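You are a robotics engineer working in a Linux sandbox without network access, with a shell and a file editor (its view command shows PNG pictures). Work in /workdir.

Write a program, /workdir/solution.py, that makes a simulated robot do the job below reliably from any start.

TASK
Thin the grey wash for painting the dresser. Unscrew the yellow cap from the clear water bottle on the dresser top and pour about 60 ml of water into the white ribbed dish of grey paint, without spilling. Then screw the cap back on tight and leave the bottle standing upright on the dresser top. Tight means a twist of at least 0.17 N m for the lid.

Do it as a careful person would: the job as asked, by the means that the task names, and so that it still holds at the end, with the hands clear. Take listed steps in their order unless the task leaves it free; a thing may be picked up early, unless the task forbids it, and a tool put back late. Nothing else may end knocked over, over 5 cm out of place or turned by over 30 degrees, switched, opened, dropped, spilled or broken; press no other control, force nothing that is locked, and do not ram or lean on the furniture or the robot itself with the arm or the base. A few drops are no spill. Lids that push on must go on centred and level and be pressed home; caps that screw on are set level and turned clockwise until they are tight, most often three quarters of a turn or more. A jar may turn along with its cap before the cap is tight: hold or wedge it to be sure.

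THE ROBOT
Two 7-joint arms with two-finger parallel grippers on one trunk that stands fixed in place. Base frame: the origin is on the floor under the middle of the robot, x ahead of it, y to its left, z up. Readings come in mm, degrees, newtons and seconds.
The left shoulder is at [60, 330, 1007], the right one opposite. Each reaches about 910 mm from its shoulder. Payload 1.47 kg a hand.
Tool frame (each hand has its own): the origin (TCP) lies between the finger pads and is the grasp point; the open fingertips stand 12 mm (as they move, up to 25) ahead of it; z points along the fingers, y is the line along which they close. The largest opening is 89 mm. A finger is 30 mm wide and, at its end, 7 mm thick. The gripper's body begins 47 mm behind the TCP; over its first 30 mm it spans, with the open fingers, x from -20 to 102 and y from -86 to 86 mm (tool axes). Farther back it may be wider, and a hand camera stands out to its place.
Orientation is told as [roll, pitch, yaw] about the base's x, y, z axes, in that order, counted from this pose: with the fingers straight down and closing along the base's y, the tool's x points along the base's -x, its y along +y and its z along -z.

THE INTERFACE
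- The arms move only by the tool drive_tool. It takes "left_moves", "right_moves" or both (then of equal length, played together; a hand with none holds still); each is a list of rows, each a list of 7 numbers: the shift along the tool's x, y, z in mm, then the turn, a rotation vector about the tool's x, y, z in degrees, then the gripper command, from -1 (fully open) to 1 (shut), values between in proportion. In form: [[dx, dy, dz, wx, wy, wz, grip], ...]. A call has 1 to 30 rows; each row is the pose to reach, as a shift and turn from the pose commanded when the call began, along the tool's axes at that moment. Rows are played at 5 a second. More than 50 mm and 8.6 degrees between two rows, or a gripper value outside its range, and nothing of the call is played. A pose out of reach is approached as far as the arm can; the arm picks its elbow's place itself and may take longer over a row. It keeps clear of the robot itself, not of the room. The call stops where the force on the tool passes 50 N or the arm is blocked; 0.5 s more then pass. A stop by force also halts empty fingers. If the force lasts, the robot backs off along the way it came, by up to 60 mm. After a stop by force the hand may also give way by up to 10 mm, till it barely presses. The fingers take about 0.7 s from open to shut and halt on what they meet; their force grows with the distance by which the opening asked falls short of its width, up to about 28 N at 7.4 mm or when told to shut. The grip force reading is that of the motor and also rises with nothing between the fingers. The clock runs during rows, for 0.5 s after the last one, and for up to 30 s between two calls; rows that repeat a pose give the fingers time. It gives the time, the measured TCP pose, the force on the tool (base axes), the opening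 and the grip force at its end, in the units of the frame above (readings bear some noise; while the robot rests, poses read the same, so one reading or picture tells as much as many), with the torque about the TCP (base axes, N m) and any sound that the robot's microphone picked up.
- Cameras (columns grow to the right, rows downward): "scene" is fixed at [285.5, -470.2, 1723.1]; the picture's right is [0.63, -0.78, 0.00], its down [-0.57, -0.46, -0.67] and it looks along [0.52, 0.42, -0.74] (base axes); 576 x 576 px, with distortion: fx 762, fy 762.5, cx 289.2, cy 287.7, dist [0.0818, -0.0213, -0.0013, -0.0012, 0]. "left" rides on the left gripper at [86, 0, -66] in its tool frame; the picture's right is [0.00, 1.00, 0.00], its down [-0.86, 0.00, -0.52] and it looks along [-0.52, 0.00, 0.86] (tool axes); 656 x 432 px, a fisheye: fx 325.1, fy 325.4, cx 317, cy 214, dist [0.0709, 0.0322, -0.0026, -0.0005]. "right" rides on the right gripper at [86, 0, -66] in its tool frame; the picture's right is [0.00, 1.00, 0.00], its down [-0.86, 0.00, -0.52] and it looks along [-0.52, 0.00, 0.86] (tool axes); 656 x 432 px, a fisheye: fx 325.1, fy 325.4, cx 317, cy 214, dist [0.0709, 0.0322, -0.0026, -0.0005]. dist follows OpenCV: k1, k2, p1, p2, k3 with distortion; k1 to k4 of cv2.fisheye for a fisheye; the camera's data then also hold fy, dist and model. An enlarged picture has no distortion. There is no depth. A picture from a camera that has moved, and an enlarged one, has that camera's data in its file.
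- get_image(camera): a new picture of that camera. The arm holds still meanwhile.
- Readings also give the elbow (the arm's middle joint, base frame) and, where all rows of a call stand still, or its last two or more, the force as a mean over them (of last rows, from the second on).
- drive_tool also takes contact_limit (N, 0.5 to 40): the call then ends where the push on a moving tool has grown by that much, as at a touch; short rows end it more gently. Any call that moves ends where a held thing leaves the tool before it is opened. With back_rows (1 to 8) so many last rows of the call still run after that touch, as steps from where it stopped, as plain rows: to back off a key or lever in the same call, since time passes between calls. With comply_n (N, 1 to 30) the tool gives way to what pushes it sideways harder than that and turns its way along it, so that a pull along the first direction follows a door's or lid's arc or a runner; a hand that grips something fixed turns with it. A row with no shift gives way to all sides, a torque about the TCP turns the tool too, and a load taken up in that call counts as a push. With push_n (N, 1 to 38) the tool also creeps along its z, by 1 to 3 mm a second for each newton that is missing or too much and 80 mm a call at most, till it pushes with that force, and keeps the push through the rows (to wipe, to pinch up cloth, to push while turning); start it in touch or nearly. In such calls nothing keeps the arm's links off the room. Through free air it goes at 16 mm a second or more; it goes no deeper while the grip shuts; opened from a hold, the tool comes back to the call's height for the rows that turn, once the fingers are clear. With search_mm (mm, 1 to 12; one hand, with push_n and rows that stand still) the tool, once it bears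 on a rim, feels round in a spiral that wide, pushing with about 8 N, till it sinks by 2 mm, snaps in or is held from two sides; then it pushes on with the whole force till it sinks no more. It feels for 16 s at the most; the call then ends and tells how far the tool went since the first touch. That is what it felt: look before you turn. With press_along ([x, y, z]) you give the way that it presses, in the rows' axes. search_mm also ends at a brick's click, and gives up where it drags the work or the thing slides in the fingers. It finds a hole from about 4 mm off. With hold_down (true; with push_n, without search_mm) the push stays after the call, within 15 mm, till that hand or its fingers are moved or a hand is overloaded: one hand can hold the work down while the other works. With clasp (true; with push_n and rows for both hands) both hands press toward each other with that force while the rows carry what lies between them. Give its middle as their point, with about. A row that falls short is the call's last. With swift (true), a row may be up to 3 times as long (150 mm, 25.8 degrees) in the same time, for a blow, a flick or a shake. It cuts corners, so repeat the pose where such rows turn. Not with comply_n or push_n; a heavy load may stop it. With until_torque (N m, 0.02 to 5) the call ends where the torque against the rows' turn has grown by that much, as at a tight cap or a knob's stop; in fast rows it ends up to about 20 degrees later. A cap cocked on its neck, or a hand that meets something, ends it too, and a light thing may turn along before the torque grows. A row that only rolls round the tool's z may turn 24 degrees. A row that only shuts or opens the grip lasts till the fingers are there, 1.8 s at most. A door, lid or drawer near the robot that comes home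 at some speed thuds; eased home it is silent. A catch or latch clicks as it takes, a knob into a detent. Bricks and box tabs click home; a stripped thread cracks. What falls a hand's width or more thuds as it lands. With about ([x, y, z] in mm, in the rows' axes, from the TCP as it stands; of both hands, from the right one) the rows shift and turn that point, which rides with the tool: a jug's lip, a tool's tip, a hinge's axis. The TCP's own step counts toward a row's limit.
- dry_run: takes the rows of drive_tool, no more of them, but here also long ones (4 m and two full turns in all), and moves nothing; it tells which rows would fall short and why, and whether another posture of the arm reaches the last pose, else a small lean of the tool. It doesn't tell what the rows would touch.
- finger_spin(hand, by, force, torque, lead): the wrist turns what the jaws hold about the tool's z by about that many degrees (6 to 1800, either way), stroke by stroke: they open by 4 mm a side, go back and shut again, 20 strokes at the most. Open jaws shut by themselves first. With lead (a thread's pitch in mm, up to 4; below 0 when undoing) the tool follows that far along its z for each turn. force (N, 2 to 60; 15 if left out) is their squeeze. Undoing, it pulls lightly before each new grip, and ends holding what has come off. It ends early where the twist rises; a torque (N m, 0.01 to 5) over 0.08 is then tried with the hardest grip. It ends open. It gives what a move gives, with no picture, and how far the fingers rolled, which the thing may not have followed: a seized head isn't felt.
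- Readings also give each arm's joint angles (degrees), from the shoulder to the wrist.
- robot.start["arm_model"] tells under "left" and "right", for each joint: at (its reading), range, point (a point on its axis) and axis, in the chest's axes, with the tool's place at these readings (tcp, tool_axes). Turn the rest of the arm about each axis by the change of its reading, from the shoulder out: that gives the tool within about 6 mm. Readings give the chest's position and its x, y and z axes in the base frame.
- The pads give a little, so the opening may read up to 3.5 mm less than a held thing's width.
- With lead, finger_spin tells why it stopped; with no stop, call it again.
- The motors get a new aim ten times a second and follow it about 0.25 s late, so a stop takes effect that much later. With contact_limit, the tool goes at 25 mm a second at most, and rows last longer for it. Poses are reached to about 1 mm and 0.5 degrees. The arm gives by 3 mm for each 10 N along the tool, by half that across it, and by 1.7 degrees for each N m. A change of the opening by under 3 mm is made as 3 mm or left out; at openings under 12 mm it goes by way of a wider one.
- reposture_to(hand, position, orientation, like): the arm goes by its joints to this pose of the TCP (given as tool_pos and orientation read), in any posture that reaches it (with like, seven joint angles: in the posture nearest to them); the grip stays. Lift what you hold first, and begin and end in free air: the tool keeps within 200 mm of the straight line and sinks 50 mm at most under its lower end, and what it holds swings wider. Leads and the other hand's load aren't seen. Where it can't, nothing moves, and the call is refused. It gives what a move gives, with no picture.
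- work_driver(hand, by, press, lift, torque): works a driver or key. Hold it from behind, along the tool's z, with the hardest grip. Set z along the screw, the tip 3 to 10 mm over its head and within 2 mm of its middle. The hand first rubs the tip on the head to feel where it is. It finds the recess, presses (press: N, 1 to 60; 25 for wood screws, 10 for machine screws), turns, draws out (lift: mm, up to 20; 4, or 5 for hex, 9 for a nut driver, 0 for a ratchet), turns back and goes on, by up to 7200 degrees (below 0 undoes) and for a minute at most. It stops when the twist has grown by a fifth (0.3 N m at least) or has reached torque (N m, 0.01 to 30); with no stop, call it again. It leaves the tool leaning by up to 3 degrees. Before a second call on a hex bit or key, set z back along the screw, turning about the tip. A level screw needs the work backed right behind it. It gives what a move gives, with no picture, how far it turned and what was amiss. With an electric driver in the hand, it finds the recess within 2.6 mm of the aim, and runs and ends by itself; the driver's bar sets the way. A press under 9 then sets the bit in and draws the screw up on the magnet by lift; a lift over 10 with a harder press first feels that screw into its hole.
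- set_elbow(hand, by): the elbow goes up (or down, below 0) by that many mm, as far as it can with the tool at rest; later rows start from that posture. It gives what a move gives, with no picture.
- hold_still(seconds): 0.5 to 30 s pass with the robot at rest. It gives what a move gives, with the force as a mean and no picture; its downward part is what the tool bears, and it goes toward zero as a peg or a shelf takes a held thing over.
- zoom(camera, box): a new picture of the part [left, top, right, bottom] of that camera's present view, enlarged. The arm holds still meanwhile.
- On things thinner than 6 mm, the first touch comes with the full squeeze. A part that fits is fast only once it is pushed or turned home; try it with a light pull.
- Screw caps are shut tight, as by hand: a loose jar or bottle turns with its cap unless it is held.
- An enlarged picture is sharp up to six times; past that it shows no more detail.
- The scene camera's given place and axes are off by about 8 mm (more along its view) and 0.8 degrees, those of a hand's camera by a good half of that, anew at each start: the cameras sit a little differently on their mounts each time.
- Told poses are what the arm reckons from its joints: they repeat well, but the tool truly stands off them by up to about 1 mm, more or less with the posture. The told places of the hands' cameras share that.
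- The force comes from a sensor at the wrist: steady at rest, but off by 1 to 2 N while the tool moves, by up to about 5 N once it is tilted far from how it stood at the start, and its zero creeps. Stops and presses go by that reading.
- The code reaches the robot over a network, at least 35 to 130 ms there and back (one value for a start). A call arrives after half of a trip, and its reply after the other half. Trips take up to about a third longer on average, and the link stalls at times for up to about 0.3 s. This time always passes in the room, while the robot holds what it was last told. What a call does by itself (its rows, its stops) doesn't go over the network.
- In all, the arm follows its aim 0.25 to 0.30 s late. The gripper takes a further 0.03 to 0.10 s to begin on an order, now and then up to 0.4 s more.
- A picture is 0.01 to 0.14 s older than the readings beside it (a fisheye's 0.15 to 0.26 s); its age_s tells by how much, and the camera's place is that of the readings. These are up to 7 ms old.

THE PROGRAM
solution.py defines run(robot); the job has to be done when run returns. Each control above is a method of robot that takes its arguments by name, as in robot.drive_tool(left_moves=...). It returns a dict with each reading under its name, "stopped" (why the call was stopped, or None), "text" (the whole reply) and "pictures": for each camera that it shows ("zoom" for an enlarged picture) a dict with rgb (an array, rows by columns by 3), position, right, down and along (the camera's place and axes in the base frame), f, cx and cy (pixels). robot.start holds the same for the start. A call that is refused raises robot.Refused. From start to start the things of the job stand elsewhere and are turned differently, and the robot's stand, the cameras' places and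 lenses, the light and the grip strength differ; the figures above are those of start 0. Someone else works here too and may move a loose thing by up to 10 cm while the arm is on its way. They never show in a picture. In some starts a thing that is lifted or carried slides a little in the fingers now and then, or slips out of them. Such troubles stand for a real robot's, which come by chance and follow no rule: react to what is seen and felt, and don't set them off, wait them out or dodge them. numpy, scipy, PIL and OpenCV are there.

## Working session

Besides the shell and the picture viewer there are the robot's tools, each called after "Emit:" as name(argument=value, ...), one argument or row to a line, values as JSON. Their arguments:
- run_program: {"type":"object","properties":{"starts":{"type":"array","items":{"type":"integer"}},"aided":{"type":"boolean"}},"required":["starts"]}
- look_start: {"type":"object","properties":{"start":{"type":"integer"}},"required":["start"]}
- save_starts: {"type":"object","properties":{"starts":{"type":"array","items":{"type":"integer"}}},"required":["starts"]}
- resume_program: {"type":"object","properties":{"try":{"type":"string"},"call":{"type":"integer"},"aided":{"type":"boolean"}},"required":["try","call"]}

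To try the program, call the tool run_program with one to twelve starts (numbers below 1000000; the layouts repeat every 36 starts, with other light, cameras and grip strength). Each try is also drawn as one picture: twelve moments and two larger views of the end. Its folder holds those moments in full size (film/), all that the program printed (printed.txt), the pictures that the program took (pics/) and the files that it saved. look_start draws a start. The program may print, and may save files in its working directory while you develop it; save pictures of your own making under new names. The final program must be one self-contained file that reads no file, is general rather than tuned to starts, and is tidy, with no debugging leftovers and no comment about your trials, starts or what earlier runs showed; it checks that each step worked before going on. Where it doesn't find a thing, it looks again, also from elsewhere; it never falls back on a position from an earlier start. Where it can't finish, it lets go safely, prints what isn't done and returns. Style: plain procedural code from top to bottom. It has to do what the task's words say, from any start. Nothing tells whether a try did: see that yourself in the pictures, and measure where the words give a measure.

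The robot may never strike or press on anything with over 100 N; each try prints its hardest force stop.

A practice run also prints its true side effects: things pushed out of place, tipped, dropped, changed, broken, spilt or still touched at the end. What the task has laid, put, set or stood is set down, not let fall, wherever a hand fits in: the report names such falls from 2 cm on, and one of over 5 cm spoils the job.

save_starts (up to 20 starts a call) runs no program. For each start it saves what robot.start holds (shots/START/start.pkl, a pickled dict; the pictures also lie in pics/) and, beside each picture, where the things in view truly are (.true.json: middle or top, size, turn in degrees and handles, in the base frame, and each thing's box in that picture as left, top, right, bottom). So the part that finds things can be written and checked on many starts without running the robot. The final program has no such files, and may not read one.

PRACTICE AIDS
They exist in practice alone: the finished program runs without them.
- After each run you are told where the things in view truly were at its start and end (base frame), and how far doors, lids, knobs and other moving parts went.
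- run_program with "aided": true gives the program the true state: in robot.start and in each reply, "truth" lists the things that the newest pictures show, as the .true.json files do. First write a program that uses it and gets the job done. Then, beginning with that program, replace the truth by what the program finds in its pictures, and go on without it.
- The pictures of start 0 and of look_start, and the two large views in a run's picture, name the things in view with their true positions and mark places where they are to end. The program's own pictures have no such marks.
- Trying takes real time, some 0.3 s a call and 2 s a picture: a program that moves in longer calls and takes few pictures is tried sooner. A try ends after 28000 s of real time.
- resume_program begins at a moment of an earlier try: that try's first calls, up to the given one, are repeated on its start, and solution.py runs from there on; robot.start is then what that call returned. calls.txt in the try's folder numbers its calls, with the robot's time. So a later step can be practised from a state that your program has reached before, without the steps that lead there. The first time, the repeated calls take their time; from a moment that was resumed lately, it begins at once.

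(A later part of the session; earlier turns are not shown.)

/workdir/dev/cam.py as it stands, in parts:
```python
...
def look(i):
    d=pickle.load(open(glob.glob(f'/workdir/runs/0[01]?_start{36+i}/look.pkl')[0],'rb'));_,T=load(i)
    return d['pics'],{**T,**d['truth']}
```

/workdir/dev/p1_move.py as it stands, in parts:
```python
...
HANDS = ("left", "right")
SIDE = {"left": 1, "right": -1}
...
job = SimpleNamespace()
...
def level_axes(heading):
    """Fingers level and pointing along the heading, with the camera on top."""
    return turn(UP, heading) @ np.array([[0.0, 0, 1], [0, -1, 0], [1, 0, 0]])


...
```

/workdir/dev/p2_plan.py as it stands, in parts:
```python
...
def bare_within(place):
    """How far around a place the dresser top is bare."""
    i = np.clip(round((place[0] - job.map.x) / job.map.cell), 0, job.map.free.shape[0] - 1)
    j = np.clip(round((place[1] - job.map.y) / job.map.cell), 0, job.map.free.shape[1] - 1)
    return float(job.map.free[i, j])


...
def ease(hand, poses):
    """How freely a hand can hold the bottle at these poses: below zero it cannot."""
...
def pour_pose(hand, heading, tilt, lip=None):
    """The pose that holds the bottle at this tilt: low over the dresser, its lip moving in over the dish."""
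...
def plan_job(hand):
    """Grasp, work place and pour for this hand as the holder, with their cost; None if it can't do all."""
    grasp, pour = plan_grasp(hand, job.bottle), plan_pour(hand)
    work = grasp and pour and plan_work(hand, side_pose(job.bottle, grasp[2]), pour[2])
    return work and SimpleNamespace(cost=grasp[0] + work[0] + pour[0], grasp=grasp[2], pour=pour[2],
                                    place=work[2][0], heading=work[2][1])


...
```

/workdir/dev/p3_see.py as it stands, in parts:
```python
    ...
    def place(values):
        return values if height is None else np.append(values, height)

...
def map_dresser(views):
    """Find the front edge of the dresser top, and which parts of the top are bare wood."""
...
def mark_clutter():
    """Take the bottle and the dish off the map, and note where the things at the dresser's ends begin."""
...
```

```bash
cd /workdir/dev; python lg.py 023_start7[4-8] | cut -c1-200 | grep -v "cap top\|mount\|first grip"
```

```text
== 023_start74
[1.8] INJECT bottle [-18.7 -71.6]
[1.8] plan left 512.0 [577.6 197.7] [888.  169.1] (cost=280.63, grasp=-55, pour=-50, place=([587., -60.]), heading=-70)
[16.1] INJECT dish work [-47.5 -66.4]
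[16.1] plan right 508.0 [595.9 269.8] [839.6 103.1] (cost=175.73, grasp=70, pour=50, place=([595.9, 269.8]), heading=70)
[49.6] dish now left [894.4 166.4] was [844.5 100.6]
[109.7]   TEXT 78 right hand out of reach, approached as far as the arm can: row 11 (row 11: the arm is stretched; short by 4.0 mm and 0.0 degrees)
[117.5] INJECT slip at 33.74
[117.5]   TRUE SLIDE 83 drive_tool water bottle [-8.3 -0.9  2.   0. ] -> [-25.    2.4  -7.1 -10. ] w 60.8 z 116
[121.6] SLID [-21.8 -13.8 -21.1]
[121.6] standing up 60.8 21.80 [ 71.4  -4.1 -18.4] 32.21 w60.8
[121.6]   TEXT 85 right hand out of reach, approached as far as the arm can: row 2 (row 2: joint 4 at its end (1 is at the shoulder); short by 22.0 mm and 1.0 degrees)
[121.6]   TRUE SLIDE 85 drive_tool water bottle [-25.    2.4  -7.1 -10. ] -> [-23.2   2.9  -6.5 -14. ] w 62.0 z 118
[122.7] stood up w62.0 [690.7 299.  996.8]
[122.7]   TRUE SLIDE 87 drive_tool water bottle [-23.2   2.9  -6.5 -14. ] -> [-23.1   2.4  -6.2  31. ] w 62.0 z 172
[127.3]   TRUE SLIDE 89 drive_tool water bottle [-23.1   2.4  -6.2  31. ] -> [-25.4   2.7  -6.2  35. ] w 61.2 z 186
[131.0]   carried True 3.76 True 61.2
[133.3]   TRUE SLIDE 93 drive_tool water bottle [-25.4   2.7  -6.2  35. ] -> [-24.6   2.3  -6.7  17. ] w 61.2 z 163
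[146.0] down at 18.60 61.2
[147.2] down at 18.60 61.2
[149.5]   TRUE MOVED 99 water bottle [607.0, 270.0, 967.0] [611.0, 279.0, 966.0] tcp [592.2, 272.0, 1002.3]
[152.1]   TRUE MOVED 102 water bottle [611.0, 279.0, 966.0] [618.0, 283.0, 966.0] tcp [601.1, 279.6, 1001.8]
[153.7]   TRUE MOVED 104 water bottle [618.0, 282.0, 966.0] [616.0, 278.0, 965.0] tcp [601.8, 278.9, 972.6]
[162.5]   TRUE SLIDE 113 drive_tool water bottle [-6.9  0.7  7.4  5. ] -> [-8.9 -0.5  7.   1. ] w 58.8 z 187
[166.4]   TEXT 115 right hand out of reach, approached as far as the arm can: row 11 (row 11: the arm is stretched; short by 6.0 mm and 1.0 degrees)
[174.6] SLID [-1.1  6.4  0.3]
[174.6]   TRUE SLIDE 120 drive_tool water bottle [-8.9 -0.5  7.   1. ] -> [-25.3   0.2   5.8   0. ] w 58.8 z 112
[178.3] SLID [-17.9   6.6 -10.7]
[178.3] standing up 58.8 17.90 [75.8 10.  -0.3] 33.00 w58.8
[178.3]   TRUE SLIDE 122 drive_tool water bottle [-25.3   0.2   5.8   0. ] -> [-25.1   0.1   6.1 -41. ] w 58.8 z 128
[182.2] stood up w58.8 [685.  298.7 992.9]
[182.2]   TRUE SLIDE 124 drive_tool water bottle [-25.1   0.1   6.1 -41. ] -> [-25.   -0.4   5.9   4. ] w 58.8 z 205
[197.9] down at 17.89 58.8
[199.0] down at 17.89 58.8
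[217.4]   TEXT 148 right hand out of reach, approached as far as the arm can: row 16 (row 16: the arm is stretched; short by 15.0 mm and 2.0 degrees)
[228.0]   TEXT 153 right hand out of reach, approached as far as the arm can: row 14 (row 14: joint 5 at its end (1 is at the shoulder); short by 5.0 mm and 4.0 degrees)
[228.0]   TRUE SLIDE 153 drive_tool water bottle [-9.3 -0.4  1.5  0. ] -> [-7.7 -0.   2.2 -4. ] w 58.8 z 117
[231.8] standing up 58.8 0.0 [93.   9.8  3.1] 0.0 w58.8
[231.8]   TRUE SLIDE 155 drive_tool water bottle [-7.7 -0.   2.2 -4. ] -> [-12.8   0.    1.8 -41. ] w 58.8 z 116
[235.7] stood up w58.8 [745.4 253.9 979.8]
[235.7]   TRUE SLIDE 157 drive_tool water bottle [-12.8   0.    1.8 -41. ] -> [-12.3   0.1   1.6   4. ] w 58.8 z 115
[236.9] down at 5.29 58.8
[256.5]   TEXT 176 right hand out of reach, approached as far as the arm can: row 4 (row 4: the arm is stretched; short by 11.0 mm and 1.0 degrees)
[264.0] standing up 58.8 0.0 [94.1 10.2  4.1] 17.15 w58.8
[264.0]   TRUE SLIDE 183 drive_tool water bottle [-7.1 -0.1  2.6  0. ] -> [ -7.9   0.1   2.2 -45. ] w 58.8 z 111
[267.9] stood up w58.8 [722.3 271.  975. ]
[267.9]   TRUE SLIDE 185 drive_tool water bottle [ -7.9   0.1   2.2 -45. ] -> [-7.3 -0.1  1.8  0. ] w 58.8 z 109
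[288.4]   TEXT 204 right hand out of reach, approached as far as the arm can: row 5 (row 5: the arm is stretched; short by 4.0 mm and 0.0 degrees)
[288.4]   TRUE SLIDE 204 drive_tool water bottle [-8.7 -0.3  2.3  0. ] -> [-15.8  -0.4   1.6   2. ] w 58.8 z 188
[292.7] SLID [-7.6  0.1 -4.3]
[292.7]   TEXT 209 right hand out of reach, approached as far as the arm can: row 9 (row 9: joint 5 at its end (1 is at the shoulder); short by 5.0 mm and 4.0 degrees)
[292.7]   TRUE SLIDE 209 drive_tool water bottle [-15.8  -0.4   1.6   2. ] -> [-15.6   0.1   1.4 -23. ] w 58.8 z 134
[295.4] standing up 58.8 7.55 [85.   9.9 -0.3] 0.0 w58.8
[299.5] stood up w58.8 [735.2 264.9 997.5]
[299.5]   TRUE SLIDE 213 drive_tool water bottle [-15.6   0.1   1.4 -23. ] -> [-16.3  -0.1   1.9  22. ] w 58.8 z 117
[300.6] down at 7.10 58.8
[301.8] down at 6.79 58.8
[304.6]   TRUE MOVED 217 water bottle [671.0, 284.0, 963.0] [676.0, 280.0, 965.0] tcp [674.6, 279.9, 1002.3]
[309.8] NOT DONE pouring 60 ml the bottle no longer stands between the fingers
[309.8] left p[ 617.6  385.6 1116.1] o[  0.3  -0.4 -98.2] F[0.1, 0.1, -0.7] T[-0.02, 0.01, 0.01] w30.8 q[ 1 19 -9 68  3 93 74]
[309.8] right p[ 630.7  225.9 1003.4] o[  11.4   89.8 -117.8] F[1.0, -1.2, 1.1] T[-0.14, 0.18, 0.3] w88.3 q[  82   52  -52   88  170   41 -134]
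[312.0]   carried False 0.04 False 88.3
[314.6] down at -5.0 88.3
[322.0] NOT DONE putting the bottle back and capping it the bottle no longer stands between the fingers
[322.0] left p[ 617.6  385.7 1116.1] o[  0.3  -0.4 -98.2] F[-0.1, 0.1, -0.6] T[-0.02, -0.02, 0.01] w30.8 q[ 1 19 -9 68  3 93 74]
[322.0] right p[ 586.8  171.1 1003. ] o[   7.7   89.8 -121.4] F[1.1, -1.6, 0.9] T[-0.1, 0.15, 0.35] w88.3 q[  91   41  -57  108  169   49 -139]
[331.4] down at 10.29 30.8
[332.4] down at 10.20 30.8
[347.0] NOT DONE leaving the bottle standing it is not to be seen upright where it was left
[347.0] left p[ 398.6  220.1 1242.5] o[ -0.1   0.1 162.3] F[0.0, 0.1, -0.6] T[-0.04, 0.0, 0.0] w54.7 q[  8 -14   8  85   2 109  -2]
[347.0] right p[ 430.1 -150.3 1240. ] o[162.7  89.9  37.5] F[1.7, -2.1, 0.8] T[-0.11, 0.13, 0.46] w88.3 q[  90  -71  -34  138  110  -20 -146]
== 023_start75
[1.5] INJECT bottle [-98.   -9.1]
[1.5] plan left 460.0 [609.6 -81.4] [ 705.6 -217.6] (cost=146.56, grasp=-60, pour=-60, place=([ 595., -280.]), heading=-70)
[15.7] INJECT dish pour [-53.  -81.6]
[15.7] plan left 460.0 [708.4 -71.6] [ 652.5 -299.7] (cost=207.61, grasp=-55, pour=-65, place=([ 555., -220.]), heading=-70)
[140.6] dish now right [ 702.5 -223.4] was [ 658.3 -297.5]
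[154.1] INJECT slip at 22.50
[154.1]   TRUE SLIDE 101 drive_tool water bottle [-9.6  0.   2.4  0. ] -> [-42.7  -5.4   3.  -16. ] w 57.6 z 133
[157.8] standing up 57.6 0.0 [ 92.3 -11.4   3.7] 0.0 w57.6
[157.8]   TRUE SLIDE 103 drive_tool water bottle [-42.7  -5.4   3.  -16. ] -> [-52.6   8.3   2.3 -28. ] w 50.0 z 155
[161.7] stood up w50.0 [ 588.1 -283.8  996.2]
[161.7]   TRUE SLIDE 105 drive_tool water bottle [-52.6   8.3   2.3 -28. ] -> [-53.2   8.    1.9  17. ] w 50.0 z 156
[163.1] down at 45.79 50.0
[166.4]   TRUE MOVED 108 water bottle [565.0, -302.0, 967.0] [568.0, -299.0, 967.0] tcp [585.0, -291.2, 1008.3]
[170.9]   TRUE MOVED 113 water bottle [567.0, -296.0, 967.0] [573.0, -294.0, 967.0] tcp [585.3, -294.3, 971.6]
[181.1]   TRUE MOVED 120 water bottle [589.0, -289.0, 965.0] [590.0, -285.0, 965.0] tcp [550.1, -233.6, 1001.3]
[184.1] NOT DONE pouring 60 ml the bottle no longer stands between the fingers
[184.1] left p[ 550.3 -234.1 1001.7] o[-93.1  89.6  26.7] F[0.1, -0.2, 0.2] T[0.06, 0.01, 0.0] w88.7 q[  40   30    7  100  158   41 -167]
[184.1] right p[ 640.2 -350.3 1115.9] o[  0.1  -0.1 125.6] F[-0.1, -0.2, -0.5] T[0.01, -0.02, 0.0] w31.2 q[ 16  28 -30  58  14  97  45]
[187.1]   carried False -0.19 False 88.7
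[189.2] down at -5.0 88.7
[198.2] NOT DONE putting the bottle back and capping it the bottle no longer stands between the fingers
[198.2] left p[ 515.9 -173.1 1002.9] o[-178.2   89.9  -58.4] F[0.0, 0.2, 0.2] T[0.06, 0.01, -0.01] w88.7 q[  38   18    6  118  157   48 -166]
[198.2] right p[ 640.2 -350.3 1115.9] o[  0.1  -0.1 125.6] F[0.0, -0.2, -0.2] T[0.02, 0.01, -0.01] w31.2 q[ 16  28 -30  58  14  97  45]
[207.8] down at 10.0 31.2
[208.9] down at 10.0 31.2
[224.8] NOT DONE leaving the bottle standing it is not to be seen upright where it was left
[224.8] left p[ 429.4  150.6 1238.5] o[-178.4   89.8  -53.4] F[0.1, -0.1, -0.1] T[0.0, -0.02, 0.0] w88.7 q[  32  -50  -14  148   93   31 -107]
[224.8] right p[ 399.5 -221.1 1243.2] o[  -0.3    0.  -161.9] F[0.2, 0.0, -0.1] T[-0.02, 0.02, -0.02] w55.3 q[ 27 -14  -7  84  -2 109   2]
== 023_start76
[1.2] INJECT bottle [42.  73.8]
[1.2] plan right 504.0 [594.5 184.2] [584.  -19.9] (cost=285.20, grasp=60, pour=55, place=([594.5, 184.2]), heading=60)
[16.0] INJECT dish pour [ 46.4 -68.5]
[16.0] plan right 504.0 [551.9 109.9] [629.6 -88.5] (cost=(187.67), grasp=70, pour=50, place=([551.9, 109.9]), heading=70)
[108.0] dish now left [579.7 -34.5] was [630.7 -87.9]
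[118.5] INJECT slip at 37.5
[118.5]   TEXT 84 heard: thud, thud, thud
[122.0] NOT DONE pouring 60 ml the bottle has fallen out of the fingers
[122.0] left p[ 614.7  140.8 1115.8] o[   0.6   -0.5 -161.1] F[-0.3, 0.1, 0.1] T[-0.01, -0.04, 0.01] w31.2 q[14 27  8 56 -3 97 39]
[122.0] right p[497.7  16.7 976.6] o[-90.3  44.8 144.7] F[-0.2, -0.2, 0.4] T[-0.04, 0.05, -0.02] w0.0 q[  18    4   11  144  150   61 -120]
[125.4] NOT DONE putting the bottle back and capping it the bottle has fallen out of the fingers
[125.4] left p[ 614.7  140.7 1115.8] o[   0.6   -0.5 -161.1] F[0.0, 0.1, 0.0] T[-0.01, -0.01, 0.01] w31.2 q[14 27  8 56 -3 97 39]
[125.4] right p[467.1  37.8 986.7] o[100.7  89.9 -24.2] F[-0.3, -0.3, 0.3] T[-0.03, 0.04, -0.02] w0.0 q[  21    0   14  146  156   58 -167]
[134.4] down at 9.60 31.2
[135.5] down at 9.60 31.2
[144.6] down at -5.0 0.0
[155.7] NOT DONE leaving the bottle standing it is not to be seen upright where it was left
[155.7] left p[ 398.7  220.  1242.4] o[ -0.3   0.1 162.1] F[-0.2, 0.2, 0.1] T[-0.03, -0.03, 0.0] w55.2 q[  5 -14  10  85   2 109  -2]
[155.7] right p[ 429.8 -150.4 1240.2] o[ 92.8  90.  -32.1] F[-0.5, 0.0, 0.2] T[-0.01, 0.02, -0.07] w88.9 q[  22  -49   -9  148   95   38 -105]
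== 023_start77
[1.2] INJECT bottle [-49.8 -44. ]
[1.2] plan left 456.0 [ 645.6 -105.5] [550.4 -12.3] (cost=304.05, grasp=-90, pour=-60, place=([ 531., -180.]), heading=-70)
[15.4] INJECT dish pour [-12.5  84.3]
[15.4] plan left 460.0 [694.5 -61.6] [536.3  72.4] (cost=299.07, grasp=-65, pour=-55, place=([ 535., -120.]), heading=-65.0)
[135.2] dish now right [542.9  -3.5] was [539.5  75. ]
[145.6] INJECT slip at 18.75
[145.6]   TEXT 105 heard: thud, thud, thud
[148.9] NOT DONE pouring 60 ml the bottle has fallen out of the fingers
[148.9] left p[451.9 -50.5 976.9] o[  90.1   45.  -150.1] F[0.9, 0.7, -0.9] T[-0.11, -0.15, -0.13] w0.0 q[  22    1   13  146  151   61 -120]
[148.9] right p[ 604.8 -139.9 1116.8] o[  0.1   0.  175.9] F[-0.1, 0.1, 0.3] T[0.0, -0.03, 0.02] w30.8 q[24 24 -7 60  3 96 22]
[152.2] NOT DONE putting the bottle back and capping it the bottle has fallen out of the fingers
[152.2] left p[420.8 -69.8 984.8] o[-107.1   89.8   13. ] F[1.0, 0.8, -0.8] T[-0.07, -0.13, -0.16] w0.0 q[  25   -2   16  149  158   59 -168]
[152.2] right p[ 604.7 -139.8 1116.8] o[  0.1   0.  175.9] F[-0.3, 0.0, 0.3] T[0.01, -0.06, 0.01] w30.8 q[24 24 -7 60  3 96 22]
[155.2]   TRUE SLIDE 115 drive_tool lid [ 1.4 -0.2  3.2  0. ] -> [ 0.7  0.  -0.8  1. ] w 30.8 z 61
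[160.8] down at 10.29 30.8
[161.9] down at 10.29 30.8
[169.8] down at -5.0 0.0
[180.4] NOT DONE leaving the bottle standing it is not to be seen upright where it was left
[180.4] left p[ 431.9  150.8 1239.8] o[ 52.3  90.  177.4] F[0.8, 0.5, -0.7] T[-0.06, -0.14, -0.09] w88.7 q[  25  -49  -10  147   94   36 -105]
[180.4] right p[ 400.  -222.1 1243.2] o[  -0.5    0.  -161.8] F[-0.1, 0.3, 0.3] T[-0.04, -0.04, 0.01] w54.7 q[ 20 -14  -2  84   0 109   0]
== 023_start78
[2.4] INJECT bottle [-62.7 -58.7]
[2.4] plan right 460.0 [523.6 328.3] [543.3 146. ] (cost=(311.43), grasp=70, pour=65, place=([523.6, 328.3]), heading=70)
[17.6] INJECT dish tilt [-5.5 51.1]
[17.6] plan left 468.0 [587.1 387.2] [537.8 197.3] (cost=368.21, grasp=-50, pour=-45, place=([543.,  20.]), heading=-60)
[158.2]   TRUE SLIDE 95 drive_tool lid [ 0.2 -0.1  4.3  0. ] -> [-0.8  0.5  2.   0. ] w 31.2 z 254
[165.2] INJECT slip at 37.5
[165.2]   TEXT 98 heard: thud, thud
[168.8] NOT DONE pouring 60 ml the bottle has fallen out of the fingers
[168.8] left p[465.2 133.8 975.3] o[  90.5   44.7 -134.7] F[2.7, -0.5, 2.3] T[0.25, 0.2, -0.25] w0.0 q[  40  -16  -31  163  140   61 -122]
[168.8] right p[ 578.7  -69.7 1117.1] o[  0.   -0.1 159. ] F[0.1, -0.1, -0.2] T[0.03, 0.02, -0.01] w31.2 q[29 25 -4 58  2 96 47]
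[172.0] NOT DONE putting the bottle back and capping it the bottle has fallen out of the fingers
[172.0] left p[440.6 108.3 987.7] o[-145.5   89.8  -10.5] F[2.7, -0.2, 2.4] T[0.27, 0.22, -0.29] w0.0 q[  35  -22  -18  166  148   57 -168]
[172.0] right p[ 578.7  -69.7 1117. ] o[  0.   -0.1 159. ] F[0.1, -0.6, 0.0] T[0.09, 0.02, -0.01] w31.2 q[29 25 -4 58  2 96 47]
[180.6] down at 10.29 31.2
[181.6] down at 10.29 31.2
[189.8] down at -5.0 0.0
[195.4]   TEXT 120 left hand out of reach, approached as far as the arm can: row 2 (row 2: the arm would meet the robot's body; short by 16.0 mm and 0.0 degrees)
[196.5] NOT DONE leaving the bottle standing the left hand did not reach its place
[196.5] left p[ 384.8  163.1 1002.6] o[-173.4   89.9  -38.3] F[2.7, -0.2, 2.2] T[0.25, 0.2, -0.3] w88.8 q[  27  -48  -21  178  132   44 -160]
[196.5] right p[ 400.4 -220.1 1242.6] o[   0.2    0.  -161.8] F[0.2, -0.5, 0.2] T[0.1, 0.04, -0.01] w55.2 q[ 20 -13  -1  84   0 109   0]
```

```bash
cd /workdir/dev; awk '/^\[15[0-9]\.|^\[1[6-8][0-9]\./{p=1} p' ../runs/023_start75/log.txt | head -42 | cut -c1-190; echo; awk '/^\[30[0-9]\./{p=1} p' ../runs/023_start74/log.txt | head -14 | cut -c1-190
```

```text
[154.1]   carried False 4.0 True 60.4
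   pic 99 left water b [583.0, -295.0, 980.0] t0 lid [640.0, -351.0, 1112.0] t0 paint d [703.0, -217.0, 888.0] t0
[154.1] yellow [(array([ 2.8, -3.7, -1.2]), 0.16)]
   pic 100 right water b [583.0, -295.0, 980.0] t0 lid [640.0, -351.0, 1112.0] t0 paint d [703.0, -217.0, 888.0] t0
[154.1] dish by right [ 698.6 -211.7] last [ 698.3 -213.1]
[154.1] INJECT slip at 22.500000000000004
[154.1]   TRUE SLIDE 101 drive_tool water bottle [-9.6  0.   2.4  0. ] -> [-42.7  -5.4   3.  -16. ] w 57.6 z 133
   pic 102 left water b [595.0, -284.0, 962.0] t29 lid [640.0, -351.0, 1112.0] t0 paint d [703.0, -217.0, 888.0] t0
[157.8] yellow [(array([-31. , -30.2, -15.2]), 2.11)]
[157.8] standing up 57.6 0.0 [ 92.3 -11.4   3.7] 0.0 p[ 615.8 -267.8  996.2] o[  91.1   45.5 -148.9] F[4.3, 1.1, 4.0] T[0.04, -0.39, 0.06] w57.6 q[  30   46   20   78  151   32 -125]
[157.8]   TRUE SLIDE 103 drive_tool water bottle [-42.7  -5.4   3.  -16. ] -> [-52.6   8.3   2.3 -28. ] w 50.0 z 155
[161.7] stood up p[ 585.7 -288.7 1018.2] o[ 135.7   87.5 -104.7] F[-3.5, -1.9, 18.2] T[-0.48, 0.84, -0.02] w50.0 q[  42   41    7   80  157   34 -163] [ 588.1 -283.8  996.2]
   pic 104 scene water b [579.0, -297.0, 966.0] t17 lid [640.0, -351.0, 1113.0] t0 paint d [703.0, -217.0, 888.0] t0
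[161.7]   STOP 105 drive_tool stopped in row 3 (left hand): the force on the tool changed by as much as was asked; the commanded pose now li
[161.7]   TRUE SLIDE 105 drive_tool water bottle [-52.6   8.3   2.3 -28. ] -> [-53.2   8.    1.9  17. ] w 50.0 z 156
[163.1] down at 45.799999999999955 50.0
[166.4]   TRUE MOVED 108 water bottle [565.0, -302.0, 967.0] [568.0, -299.0, 967.0] tcp [585.0, -291.2, 1008.3]
   pic 110 left water b [568.0, -299.0, 967.0] t11 lid [640.0, -351.0, 1112.0] t0 paint d [703.0, -217.0, 888.0] t0
[168.7] yellow [(array([ 50.5, -36.4,  15.9]), 3.81), (array([-0.9, -4.9,  0.9]), 1.29)]
[170.9]   TRUE MOVED 113 water bottle [567.0, -296.0, 967.0] [573.0, -294.0, 967.0] tcp [585.3, -294.3, 971.6]
[181.1]   TRUE MOVED 120 water bottle [589.0, -289.0, 965.0] [590.0, -285.0, 965.0] tcp [550.1, -233.6, 1001.3]
   pic 122 left water b [590.0, -285.0, 965.0] t25 lid [640.0, -351.0, 1112.0] t0 paint d [703.0, -217.0, 888.0] t0
[184.1] yellow [(array([ 67.6, -43.6,  11.9]), 5.09), (array([ 52.4, -57. , -10.8]), 6.66), (array([ 45.9,  19.4, -12.5]), 2.94)]
[184.1] NOT DONE pouring 60 ml the bottle no longer stands between the fingers
[184.1] left p[ 550.3 -234.1 1001.7] o[-93.1  89.6  26.7] F[0.1, -0.2, 0.2] T[0.06, 0.01, 0.0] w88.7 q[  40   30    7  100  158   41 -167]
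[184.1] right p[ 640.2 -350.3 1115.9] o[  0.1  -0.1 125.6] F[-0.1, -0.2, -0.5] T[0.01, -0.02, 0.0] w31.2 q[ 16  28 -30  58  14  97  45]
   pic 123 left water b [590.0, -285.0, 965.0] t25 lid [640.0, -351.0, 1112.0] t0 paint d [703.0, -217.0, 888.0] t0
   pic 124 right water b [590.0, -285.0, 965.0] t25 lid [640.0, -351.0, 1112.0] t0 paint d [703.0, -217.0, 888.0] t0
   pic 125 scene water b [590.0, -285.0, 965.0] t25 lid [640.0, -351.0, 1112.0] t0 paint d [703.0, -217.0, 888.0] t0
[184.1] carry 15 4
[187.1]   carried False -0.19 False 88.7
[189.2] down at -5.0 88.7
   pic 133 left water b [590.0, -285.0, 965.0] t25 lid [640.0, -351.0, 1112.0] t0 paint d [703.0, -217.0, 888.0] t0
[195.1] yellow [(array([ 65.3, -53.3,  10.5]), 4.14), (array([ 84.3, -43.1, -14.2]), 2.82)]
   pic 136 left water b [590.0, -285.0, 965.0] t25 lid [640.0, -351.0, 1112.0] t0 paint d [703.0, -217.0, 888.0] t0
[198.2] yellow []
[198.2] NOT DONE putting the bottle back and capping it the bottle no longer stands between the fingers
[198.2] left p[ 515.9 -173.1 1002.9] o[-178.2   89.9  -58.4] F[0.0, 0.2, 0.2] T[0.06, 0.01, -0.01] w88.7 q[  38   18    6  118  157   48 -166]
[198.2] right p[ 640.2 -350.3 1115.9] o[  0.1  -0.1 125.6] F[0.0, -0.2, -0.2] T[0.02, 0.01, -0.01] w31.2 q[ 16  28 -30  58  14  97  45]
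   pic 137 left water b [590.0, -285.0, 965.0] t25 lid [640.0, -351.0, 1112.0] t0 paint d [703.0, -217.0, 888.0] t0
   pic 138 right water b [590.0, -285.0, 965.0] t25 lid [640.0, -351.0, 1112.0] t0 paint d [703.0, -217.0, 888.0] t0
   pic 139 scene water b [590.0, -285.0, 965.0] t25 lid [640.0, -351.0, 1112.0] t0 paint d [703.0, -217.0, 888.0] t0

[300.6] down at 7.100000000000023 58.8
[300.6]   STOP 214 drive_tool stopped in row 3 (right hand): the force on the tool changed by as much as was asked; the commanded pose now l
[301.8] down at 6.7999999999999545 58.8
[304.6]   TRUE MOVED 217 water bottle [671.0, 284.0, 963.0] [676.0, 280.0, 965.0] tcp [674.6, 279.9, 1002.3]
   pic 219 right water b [676.0, 280.0, 965.0] t25 lid [618.0, 386.0, 1112.0] t0 paint d [883.0, 175.0, 888.0] t0
[307.1] yellow [(array([-29.5,  22.5, -10.9]), 2.67)]
   pic 222 right water b [676.0, 280.0, 965.0] t25 lid [618.0, 386.0, 1112.0] t0 paint d [883.0, 175.0, 888.0] t0
[309.8] yellow [(array([-27.8,  25.5, -14. ]), 3.14)]
[309.8] NOT DONE pouring 60 ml the bottle no longer stands between the fingers
[309.8] left p[ 617.6  385.6 1116.1] o[  0.3  -0.4 -98.2] F[0.1, 0.1, -0.7] T[-0.02, 0.01, 0.01] w30.8 q[ 1 19 -9 68  3 93 74]
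[309.8] right p[ 630.7  225.9 1003.4] o[  11.4   89.8 -117.8] F[1.0, -1.2, 1.1] T[-0.14, 0.18, 0.3] w88.3 q[  82   52  -52   88  170   41 -134]
   pic 223 left water b [676.0, 280.0, 965.0] t25 lid [618.0, 386.0, 1112.0] t0 paint d [883.0, 175.0, 888.0] t0
   pic 224 right water b [676.0, 280.0, 965.0] t25 lid [618.0, 386.0, 1112.0] t0 paint d [883.0, 175.0, 888.0] t0
   pic 225 scene water b [676.0, 280.0, 965.0] t25 lid [618.0, 386.0, 1112.0] t0 paint d [883.0, 175.0, 888.0] t0
```

```bash
cd /workdir/dev; python lg.py 023_start7[239] | cut -c1-200 | grep -v "cap top\|mount\|first grip"
```

```text
== 023_start72
[1.4] INJECT bottle [ 43.  -70.4]
[1.4] plan left 508.0 [ 693.9 -219. ] [ 828.5 -145.2] (cost=(148.72), grasp=-60, pour=-55, place=([ 643., -220.]), heading=-70)
[18.0] INJECT dish pour [-37.3  53.5]
[18.0] plan left 504.0 [ 650.5 -149.3] [790.3 -92.3] (cost=(138.86), grasp=-60, pour=-50, place=([ 639., -200.]), heading=-70)
[132.2] dish now right [ 831.1 -136.5] was [797.7 -90.5]
[141.9] INJECT slip at 22.50
[141.9]   TRUE SLIDE 100 drive_tool water bottle [-9.4 -0.4  2.5  0. ] -> [-39.1  -4.5   4.2 -13. ] w 57.4 z 129
[145.1] SLID [-33.8  16.4   0.3]
[145.1] standing up 57.4 33.80 [58.5  5.4  3.7] 30.28 w57.4
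[145.1]   TRUE SLIDE 103 drive_tool water bottle [-39.1  -4.5   4.2 -13. ] -> [-39.1  -3.8   3.6 -32. ] w 57.7 z 146
[149.3] stood up w57.7 [ 667.6 -263.7 1008.8]
[149.3]   TRUE SLIDE 105 drive_tool water bottle [-39.1  -3.8   3.6 -32. ] -> [-39.1  -4.    3.3  13. ] w 57.4 z 143
[150.8] down at 33.10 57.4
[152.0] down at 33.10 57.4
[156.3]   TRUE MOVED 112 water bottle [680.0, -252.0, 967.0] [683.0, -248.0, 966.0] tcp [667.9, -253.9, 1002.9]
[167.0]   TRUE SLIDE 123 drive_tool water bottle [-7.5 -0.7 17.5 11. ] -> [-13.3   0.4  19.2   4. ] w 58.8 z 125
[174.3] SLID [ -2.  -13.5   0.4]
[174.3]   TRUE SLIDE 130 drive_tool water bottle [-13.3   0.4  19.2   4. ] -> [-12.8  -0.4  19.6   0. ] w 59.2 z 116
    56.0:31.2s 66.0:31.1s .. 83.0:29.7 84.0:28.2 84.0:26.2 56.0:25.1s
[214.6] POURED 37.2 at 84.0
    56.0:20.8s
[230.2] POURED 63.7 at 85.08
[230.2]   TRUE SLIDE 188 drive_tool water bottle [-12.8  -0.4  19.6   0. ] -> [-13.   -0.8  18.9   4. ] w 58.8 z 128
[243.9] down at 5.5 58.8
[245.1] down at 5.39 58.8
[282.1] cap slide 1.08 touch [-0.  -0.5  0. ] [ 0.2 -0.2  1. ]
[299.4] spun 720 0.20 w45.9 268.0 | strokes: 3 | tight
== 023_start73
[1.3] INJECT bottle [ 13.3 -93.4]
[1.3] plan right 508.0 [ 834.9 -112.1] [648.5  12.6] (cost=296.45, grasp=50, pour=50, place=([583., 120.]), heading=70)
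[17.7] INJECT dish pour [-52.7  34.8]
[17.7] plan left 504.0 [821.7 -18.3] [595.5  48.4] (cost=308.87, grasp=-50, pour=-50, place=([ 579., -100.]), heading=-60)
[65.8]   TRUE SLIDE 50 drive_tool water bottle [-8.  -0.8 -0.1  0. ] -> [-14.4  -1.3  -0.6   0. ] w 60.4 z 134
[67.3] down at 24.39 60.4
[69.5] down at 7.20 60.0
[70.6] down at 7.20 60.0
[135.2]   TRUE SLIDE 89 drive_tool lid [-0.2  0.5  4.1  0. ] -> [-0.2 -0.1  0.5  0. ] w 30.8 z 254
[138.6]   TRUE SLIDE 90 drive_tool lid [-0.2 -0.1  0.5  0. ] -> [ 0.2 -0.1 -2.2  1. ] w 30.8 z 253
[142.0] dish now right [646.2  13.9] was [592.3  56.7]
[148.7] INJECT slip at 7.49
[148.7]   TRUE SLIDE 103 drive_tool water bottle [-8.7 -0.8  2.3  0. ] -> [-23.8  -2.    5.8  -7. ] w 60.8 z 114
[152.6] SLID [-16.2   9.8   4.8]
    56.0:30.9s 66.0:30.6s .. 70.0:30.1s 71.0:30.1s 72.0:30.2s 73.0:30.1s
[166.0] SLID [-19.   10.8   5.2]
    74.0:30.1s 75.0:30.4s .. 89.0:29.0 90.0:27.9 90.0:25.3 56.0:22.6s
[192.5] POURED 50.6 at 90.0
[208.2] SLID [-16.2   9.9   4.9]
    56.0:20.0s
[208.2] POURED 66.4 at 90.44
[208.2]   TRUE SLIDE 173 drive_tool water bottle [-23.8  -2.    5.8  -7. ] -> [-24.8  -2.7   5.7   6. ] w 60.4 z 141
[220.4] down at 18.39 60.4
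[221.5] down at 18.29 60.4
[235.4]   TRUE SLIDE 194 drive_tool lid [ 0.2 -0.1 -2.2  1. ] -> [-0.7  0.2 -4.4  1. ] w 30.8 z 254
[253.8] cap slide -9.24 touch [-0.2  0.2 -9.8] [-0.7 -0.3  0.3]
[297.0] spun 720 0.90 w46.0 261.0 | strokes: 3 | tight
== 023_start79
[2.0] INJECT bottle [-23.2 -48.1]
[2.0] plan right 416.0 [474.5 327. ] [725.9   6.9] (cost=188.92, grasp=80, pour=85, place=([571.,  40.]), heading=80)
[18.4] INJECT dish pour [-35.3 -50.9]
[18.4] plan right 420.0 [497.4 376.1] [689.9 -41.5] (cost=194.80, grasp=75, pour=65, place=([575.,  40.]), heading=70)
[145.5] dish now left [719.1  11.7] was [692.8 -39. ]
[149.5]   TRUE SLIDE 99 drive_tool water bottle [-8.8  0.6  1.3  0. ] -> [-42.4   0.4  13.5   0. ] w 60.0 z 143
[152.6]   carried True 2.99 False 55.9
[153.6] down at 34.10 55.7
[173.4] INJECT slip at 18.75
[173.4]   TRUE SLIDE 121 drive_tool water bottle [-9.4  0.3  1.3  0. ] -> [-39.3   4.4   6.5 -12. ] w 57.3 z 128
[173.4]   TRUE MOVED 121 paint brush [560.0, -125.0, 871.0] [559.0, -145.0, 871.0] tcp [620.6, 5.4, 991.0]
[176.7] SLID [-33.4 -13.5   7.3]
[176.7] standing up 57.3 33.43 [58.1 -3.4 11.5] 30.73 w57.3
[176.7]   TRUE SLIDE 124 drive_tool water bottle [-39.3   4.4   6.5 -12. ] -> [-43.1   4.9   6.5 -32. ] w 56.4 z 147
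[180.5] stood up w56.4 [ 515.6    5.4 1008.4]
[180.5]   TRUE SLIDE 126 drive_tool water bottle [-43.1   4.9   6.5 -32. ] -> [-43.    4.7   7.   13. ] w 56.4 z 147
[181.6] down at 37.0 56.4
[186.1]   TRUE MOVED 132 water bottle [533.0, 6.0, 966.0] [540.0, 8.0, 965.0] tcp [525.1, 2.0, 1003.0]
[197.0]   TRUE SLIDE 143 drive_tool water bottle [-7.5  1.3 11.3  7. ] -> [-9.7  0.3 12.1  2. ] w 59.1 z 142
[204.0] SLID [-2.7  8.4 -0.2]
[204.0]   TRUE SLIDE 149 drive_tool water bottle [-9.7  0.3 12.1  2. ] -> [-8.9  0.6 11.9 -1. ] w 59.1 z 128
    56.0:30.4s
[212.0]   TRUE SLIDE 154 drive_tool water bottle [-8.9  0.6 11.9 -1. ] -> [-13.4   0.3  11.3  -1. ] w 59.1 z 100
[213.3] SLID [-8.4  9.1 -1.5]
    66.0:30.5s 67.0:30.3s .. 86.0:29.0 87.0:27.6 87.0:25.3 56.0:21.5s
[245.0] POURED 54.1 at 87.0
    56.0:21.0s
[260.5] POURED 57.1 at 87.28
    56.0:19.3s
[275.9] POURED 67.7 at 87.42
[279.4]   TRUE SLIDE 222 drive_tool water bottle [-13.4   0.3  11.3  -1. ] -> [-17.1   0.3  11.7   0. ] w 59.1 z 151
[288.2] down at 8.89 59.1
[289.3] down at 8.89 59.1
[309.3]   TRUE SLIDE 244 drive_tool lid [-0.8  0.2  4.3  0. ] -> [-0.7 -0.1  0.5  0. ] w 30.4 z 254
[324.6] cap slide -3.23 touch [-0.2 -0.5  2.9] [-0.5 -0.3  0.5]
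[324.6]   STOP 254 drive_tool stopped in row 2 (left hand): it sank and bears again, or is held from two sides; the commanded pose is now th
[331.9]    searched [-0.4  1.6 -3.5] 30.4 the left tool went since the first touch: [-0.1, 2.3, -6.3] | stopped in row 2 (left hand): it sank and bears again, or
[376.0] spun 720 0.0 w46.0 265.0 | strokes: 3 | tight
```

```bash
cd /workdir/dev; for r in 023_start79 023_start73 023_start72 022_start66 021_start67 021_start65 021_start57 021_start38 021_start36; do echo $r; grep "\] T \|POURED" ../runs/$r/log.txt | tail -14 | awk '{ if ($2=="T") printf "%s%s:%s(%s) ", $1,$3,$4,$NF; else printf "<<%s>> ", $3 } END {print ""}'; done; python d10.py 023_start7[239]
```

```text
023_start79
[227.0]81.0:29.93(-3.2) [227.9]82.0:29.6(-3.2) [228.8]83.0:29.74(-3.3) [229.7]84.0:29.65(-3.2) [230.6]85.0:29.52(-3.2) [231.5]86.0:29.02(-3.2) [232.4]87.0:27.64(-3.2) [234.0]87.0:25.3(-3.02) [245.0]56.0:21.53(-2.69) <<54.1>> [260.5]56.0:21.04(-2.52) <<57.1>> [275.9]56.0:19.3(-2.36) <<67.7>> 
023_start73
[173.1]82.0:29.84(0.3) [174.0]83.0:29.77(0.6) [174.8]84.0:29.74(0.2) [175.7]85.0:29.82(0.2) [176.6]86.0:29.91(0.1) [177.4]87.0:29.98(0.0) [178.3]88.0:30.58(0.4) [179.1]89.0:29.03(0.6) [180.0]90.0:27.9(0.5) [181.6]90.0:25.28(0.42) [192.5]56.0:22.62(0.35) <<50.6>> [208.2]56.0:20.04(0.04) <<66.4>> 
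023_start72
[193.9]76.0:30.59(-4.1) [194.8]77.0:30.73(-3.8) [195.8]78.0:30.32(-3.8) [196.7]79.0:30.63(-4.2) [197.7]80.0:30.3(-4.0) [198.7]81.0:30.24(-4.1) [199.6]82.0:30.19(-4.3) [200.6]83.0:29.73(-4.1) [201.8]84.0:28.23(-4.1) [203.5]84.0:26.17(-3.98) [214.6]56.0:25.1(-3.65) <<37.2>> [230.2]56.0:20.76(-3.64) <<63.7>> 
022_start66
[181.5]77.0:30.02(-6.3) [182.5]78.0:29.78(-6.3) [183.4]79.0:29.59(-5.8) [184.3]80.0:29.75(-6.1) [185.4]81.0:29.94(-6.0) [186.3]82.0:29.63(-5.6) [187.2]83.0:27.7(-6.1) [188.9]83.0:29.11(-5.94) [189.9]84.0:28.76(-6.2) [191.6]84.0:27.26(-6.13) [202.4]56.0:25.26(-6.05) <<33.5>> [218.2]56.0:20.29(-5.56) <<63.9>> 
021_start67
[149.6]74.0:29.76(-3.7) [150.5]75.0:29.65(-3.9) [151.4]76.0:29.68(-3.6) [152.2]77.0:29.85(-3.8) [153.1]78.0:29.61(-3.8) [153.9]79.0:29.69(-4.1) [154.8]80.0:28.68(-3.5) [156.4]80.0:26.48(-3.49) [167.0]56.0:24.46(-3.42) <<35.9>> [181.7]56.0:21.79(-3.27) <<52.2>> [196.6]56.0:19.71(-3.53) <<64.9>> 
021_start65
[119.5]77.0:31.61(-3.1) [120.3]78.0:31.24(-3.0) [121.2]79.0:31.22(-2.9) [122.1]80.0:31.32(-2.7) [123.0]81.0:31.17(-2.7) [123.8]82.0:31.1(-2.7) [124.7]83.0:31.14(-2.9) [125.6]84.0:30.78(-3.0) [126.5]85.0:29.06(-3.2) [128.2]85.0:27.31(-2.62) [138.8]56.0:25.35(-2.41) <<43.3>> [153.9]56.0:22.86(-2.46) <<58.5>> 
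021_start57
[168.5]77.0:29.88(-2.3) [169.5]78.0:29.82(-2.5) [170.5]79.0:29.96(-2.7) [171.4]80.0:29.81(-2.9) [172.4]81.0:29.6(-2.5) [173.4]82.0:29.84(-2.5) [174.4]83.0:29.6(-2.5) [175.3]84.0:30.06(-2.7) [176.3]85.0:28.33(-2.6) [178.1]85.0:25.92(-2.54) [189.0]56.0:23.81(-2.14) <<44.4>> [204.4]56.0:21.41(-2.16) <<59.0>> 
021_start38
[189.8]77.0:30.92(-0.3) [190.7]78.0:31.17(-0.6) [191.7]79.0:31.03(-0.7) [192.6]80.0:30.83(-0.7) [193.6]81.0:30.83(-0.5) [194.5]82.0:30.74(-0.6) [195.5]83.0:28.8(-0.5) [197.2]83.0:26.6(-0.36) [208.0]56.0:23.69(-0.08) <<45.1>> [224.1]56.0:21.69(0.04) <<57.3>> [239.4]56.0:21.14(0.06) <<60.7>> 
021_start36
[148.2]75.0:30.57(-4.2) [149.2]76.0:30.42(-4.3) [150.2]77.0:30.47(-4.2) [151.4]78.0:29.65(-4.5) [153.1]78.0:30.04(-4.31) [154.1]79.0:30.06(-4.3) [155.1]80.0:30.07(-4.3) [156.1]81.0:30.55(-4.3) [157.1]82.0:29.33(-4.1) [158.9]82.0:27.29(-4.06) [169.6]56.0:25.21(-4.0) <<37.5>> [185.2]56.0:21.8(-3.91) <<58.3>> 
```

View /workdir/pics/v.png

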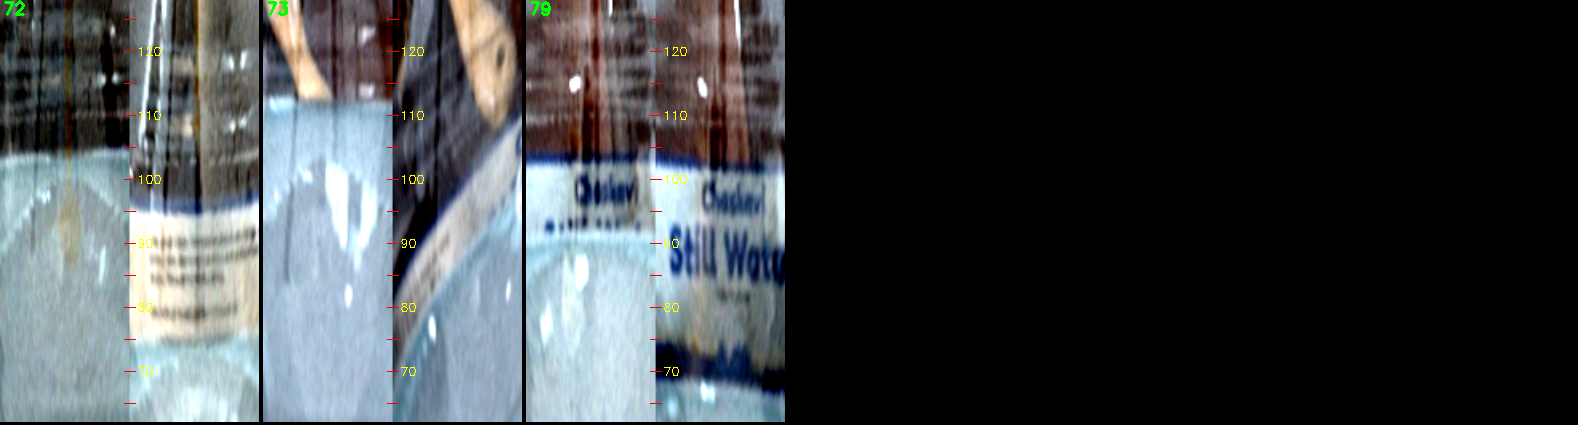

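```bash
cd /workdir/dev; cat cam.py | head -30; cat o2.py | head -40
```

```text
import numpy as np, cv2, pickle, json
def axes(c): return np.array([c['right'],c['down'],c['along']],float)
def project(c,P):
    X=(np.asarray(P,float)-c['position'])@axes(c).T
    d=c.get('dist'); model=c.get('model')
    if model=='fisheye':
        r=np.hypot(X[...,0],X[...,1])+1e-9;t=np.arctan2(r,X[...,2]);t2=t*t
        s=t*(1+t2*(d[0]+t2*(d[1]+t2*(d[2]+t2*d[3]))))/r
        x,y=X[...,0]*s,X[...,1]*s
    else:
        z=np.maximum(X[...,2],1e-3);x,y=X[...,0]/z,X[...,1]/z
        if model=='radial':
            r2=np.minimum(x*x+y*y,1.5);k=1+r2*(d[0]+r2*(d[1]+r2*d[4]))
            x,y=x*k+2*d[2]*x*y+d[3]*(r2+2*x*x),y*k+d[2]*(r2+2*y*y)+2*d[3]*x*y
    return np.stack([c['f']*x+c['cx'],c.get('fy',c['f'])*y+c['cy']],-1)
def load(i):
    s=pickle.load(open(f'/workdir/shots/{i}/start.pkl','rb'));T={}
    for c in ['scene','left','right']:
        for t in json.load(open(f'/workdir/shots/{i}/pics/000_{c}.true.json'))['things']: T[t['name']]=t
    return s,T
def ortho(c,z,x0=380,x1=1050,y0=-800,y1=800,step=4):
    X,Y=np.meshgrid(np.arange(x1,x0,-step),np.arange(y1,y0,-step),indexing='ij')
    uv=project(c,np.stack([X,Y,np.full(X.shape,z)],-1)).astype(np.float32)
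    return cv2.remap(c['rgb'],uv[...,0],uv[...,1],cv2.INTER_LINEAR)
import glob
def look(i):
    d=pickle.load(open(glob.glob(f'/workdir/runs/0[01]?_start{36+i}/look.pkl')[0],'rb'));_,T=load(i)
    return d['pics'],{**T,**d['truth']}
from cam import *
ims=[]
for i in [k for k in range(36) if k not in (18,21,27)]:
    P,T=look(i)
    g=lambda n:(T[n]['centre'][:2] if n in T else None)

    if i in (0,1,6,22,30,35): ims+= [P['left']['rgb'],P['right']['rgb']]
ims=[cv2.resize((255*(a/255.)**.7).astype(np.uint8),None,fx=.65,fy=.65,interpolation=cv2.INTER_AREA) for a in ims]
cv2.imwrite('../pics/v.png',np.vstack([np.hstack(ims[k:k+4]) for k in (0,4,8)])[...,::-1])
```

```bash
cd /workdir/dev; cat > o3.py <<'EOF'
exec(open('off.py').read())
job.shoulder={h:np.array([60,SIDE[h]*330,1007.]) for h in HANDS}
def setup(i):
    P,T=look(i)
    map_dresser([P['left'],P['right']])
    job.bottle=np.array(T['water bottle']['centre'][:2]);job.dish=np.array(T['paint dish']['centre'][:2])
    mark_clutter()
if __name__=='__main__':
  for i in range(36):
    try: setup(i)
    except Exception as e: print(i,'-',e);continue
    plans={h:plan_job(h) for h in HANDS}
    h=min([h for h in HANDS if plans[h]],key=lambda n:plans[n].cost);p=plans[h]
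    way=-SIDE[h]*level_axes(p.pour)[:2,1]
    fx=[round((job.dish-d*way)[0]-job.front) for d in (134,175)]
    bare=min(bare_within(job.dish - d * way) for d in (135, 160, 190))
    alt=[]
    if fx[1]<25:
        for hh in HANDS:
            for a in range(-40,101,10):
                hd=-SIDE[hh]*a
                poses=[pour_pose(hh,hd,t) for t in (0,20,40,60,75,95)]
                w=-SIDE[hh]*level_axes(hd)[:2,1]
                e=ease(hh,poses)
                if e>0: alt.append(f"{hh[0]}{a}:{e:.0f}/{(job.dish-175*w)[0]-job.front:.0f}")
    print(i,h[0],'dish',round(job.dish[0]-job.front),round(job.dish[1]),'pour',p.pour,'foot',fx,'bare',round(bare),'work',round(p.place[0]-job.front),*alt)
EOF
python o3.py
```

```text
0 l dish 325 -141 pour -60 foot [209, 173] bare 32 work 135
1 l dish 140 18 pour -50 foot [37, 6] bare 145 work 75 l50:4/6 l60:4/-12 l70:4/-24 l80:4/-32 l90:4/-35 l100:4/-32 r50:3/6 r60:4/-12 r70:4/-24 r80:4/-32 r90:4/-35 r100:4/-32
2 l dish 375 175 pour -50 foot [272, 241] bare 68 work 75
3 l dish 243 -217 pour -60 foot [127, 91] bare 16 work 115
4 r dish 74 -20 pour 55 foot [-36, -69] bare 134 work 46 l60:4/-78 l70:4/-90 l80:4/-98 l90:4/-101 l100:4/-98 r50:1/-60 r60:4/-78 r70:4/-90 r80:4/-98 r90:4/-101 r100:4/-98
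5 l dish 88 -13 pour -60 foot [-28, -64] bare 180 work 55 l60:4/-64 l70:4/-76 l80:4/-84 l90:4/-87 l100:4/-84 r60:4/-64 r70:4/-76 r80:4/-84 r90:4/-87 r100:4/-84
6 l dish 82 151 pour -50 foot [-21, -52] bare 122 work 75 l50:4/-52 l60:4/-70 l70:4/-82 l80:4/-90 l90:4/-93 l100:4/-90 r70:4/-82 r80:4/-90 r90:4/-93 r100:4/-90
7 r dish 318 16 pour 90 foot [184, 143] bare 36 work 175
8 r dish 308 -43 pour 85 foot [175, 134] bare 28 work 119
9 l dish 285 -228 pour -55 foot [175, 142] bare 0 work 155
10 r dish 88 -40 pour 55 foot [-22, -55] bare 186 work 121 l60:4/-64 l70:4/-76 l80:4/-84 l90:4/-87 l100:4/-84 r60:4/-64 r70:4/-76 r80:4/-84 r90:4/-87 r100:4/-84
11 l dish 102 44 pour -55 foot [-8, -41] bare 165 work 75 l50:1/-32 l60:4/-50 l70:4/-62 l80:4/-70 l90:4/-73 l100:4/-70 r60:4/-50 r70:4/-62 r80:4/-70 r90:4/-73 r100:4/-70
12 l dish 78 150 pour -50 foot [-25, -56] bare 190 work 75 l50:4/-56 l60:4/-74 l70:4/-86 l80:4/-94 l90:4/-97 l100:4/-94 r70:4/-86 r80:4/-94 r90:4/-97 r100:4/-94
13 r dish 230 -148 pour 50 foot [127, 96] bare 178 work 115
14 r dish 328 -69 pour 50 foot [225, 194] bare 92 work 108
15 r dish 140 134 pour 55 foot [30, -3] bare 163 work 123 l40:4/28 l50:4/6 l60:4/-12 l70:4/-24 l80:4/-32 l90:4/-35 l100:4/-32 r60:4/-12 r70:4/-24 r80:4/-32 r90:4/-35 r100:4/-32
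16 l dish 206 166 pour -50 foot [103, 72] bare 99 work 75
17 l dish 276 31 pour -50 foot [173, 142] bare 40 work 115
18 - list index out of range
19 r dish 191 -54 pour 50 foot [88, 57] bare 163 work 75
20 r dish 173 -72 pour 50 foot [70, 39] bare 180 work 75
21 - list index out of range
22 l dish 345 -186 pour -55 foot [235, 202] bare 23 work 155
23 r dish 285 72 pour 50 foot [182, 151] bare 120 work 115
24 r dish 291 -33 pour 75 foot [162, 122] bare 32 work 115
25 r dish 378 -238 pour 35 foot [301, 278] bare 192 work 46
26 r dish 368 -14 pour 50 foot [265, 234] bare 150 work 135
27 - list index out of range
28 r dish 322 52 pour 50 foot [219, 188] bare 93 work 177
29 r dish 264 -51 pour 50 foot [161, 130] bare 61 work 105
30 r dish 376 -208 pour 40 foot [290, 264] bare 176 work 88
31 l dish 147 108 pour -50 foot [44, 13] bare 147 work 75 l50:4/13 l60:4/-5 l70:4/-17 l80:4/-25 l90:4/-28 l100:4/-25 r60:2/-5 r70:4/-17 r80:4/-25 r90:4/-28 r100:4/-25
32 l dish 94 196 pour -40 foot [8, -18] bare 171 work 75 l40:4/-18 l50:4/-40 l60:4/-58 l70:4/-70 l80:4/-78 l90:4/-81 l100:4/-78 r70:4/-70 r80:4/-78 r90:4/-81 r100:4/-78
33 r dish 276 -275 pour 50 foot [173, 142] bare 18 work 75
34 r dish 349 22 pour 50 foot [246, 215] bare 6 work 186
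35 r dish 52 -83 pour 55 foot [-58, -91] bare 186 work 115 l70:4/-112 l80:4/-120 l90:4/-123 l100:4/-120 r50:1/-82 r60:4/-100 r70:4/-112 r80:4/-120 r90:4/-123 r100:4/-120
```

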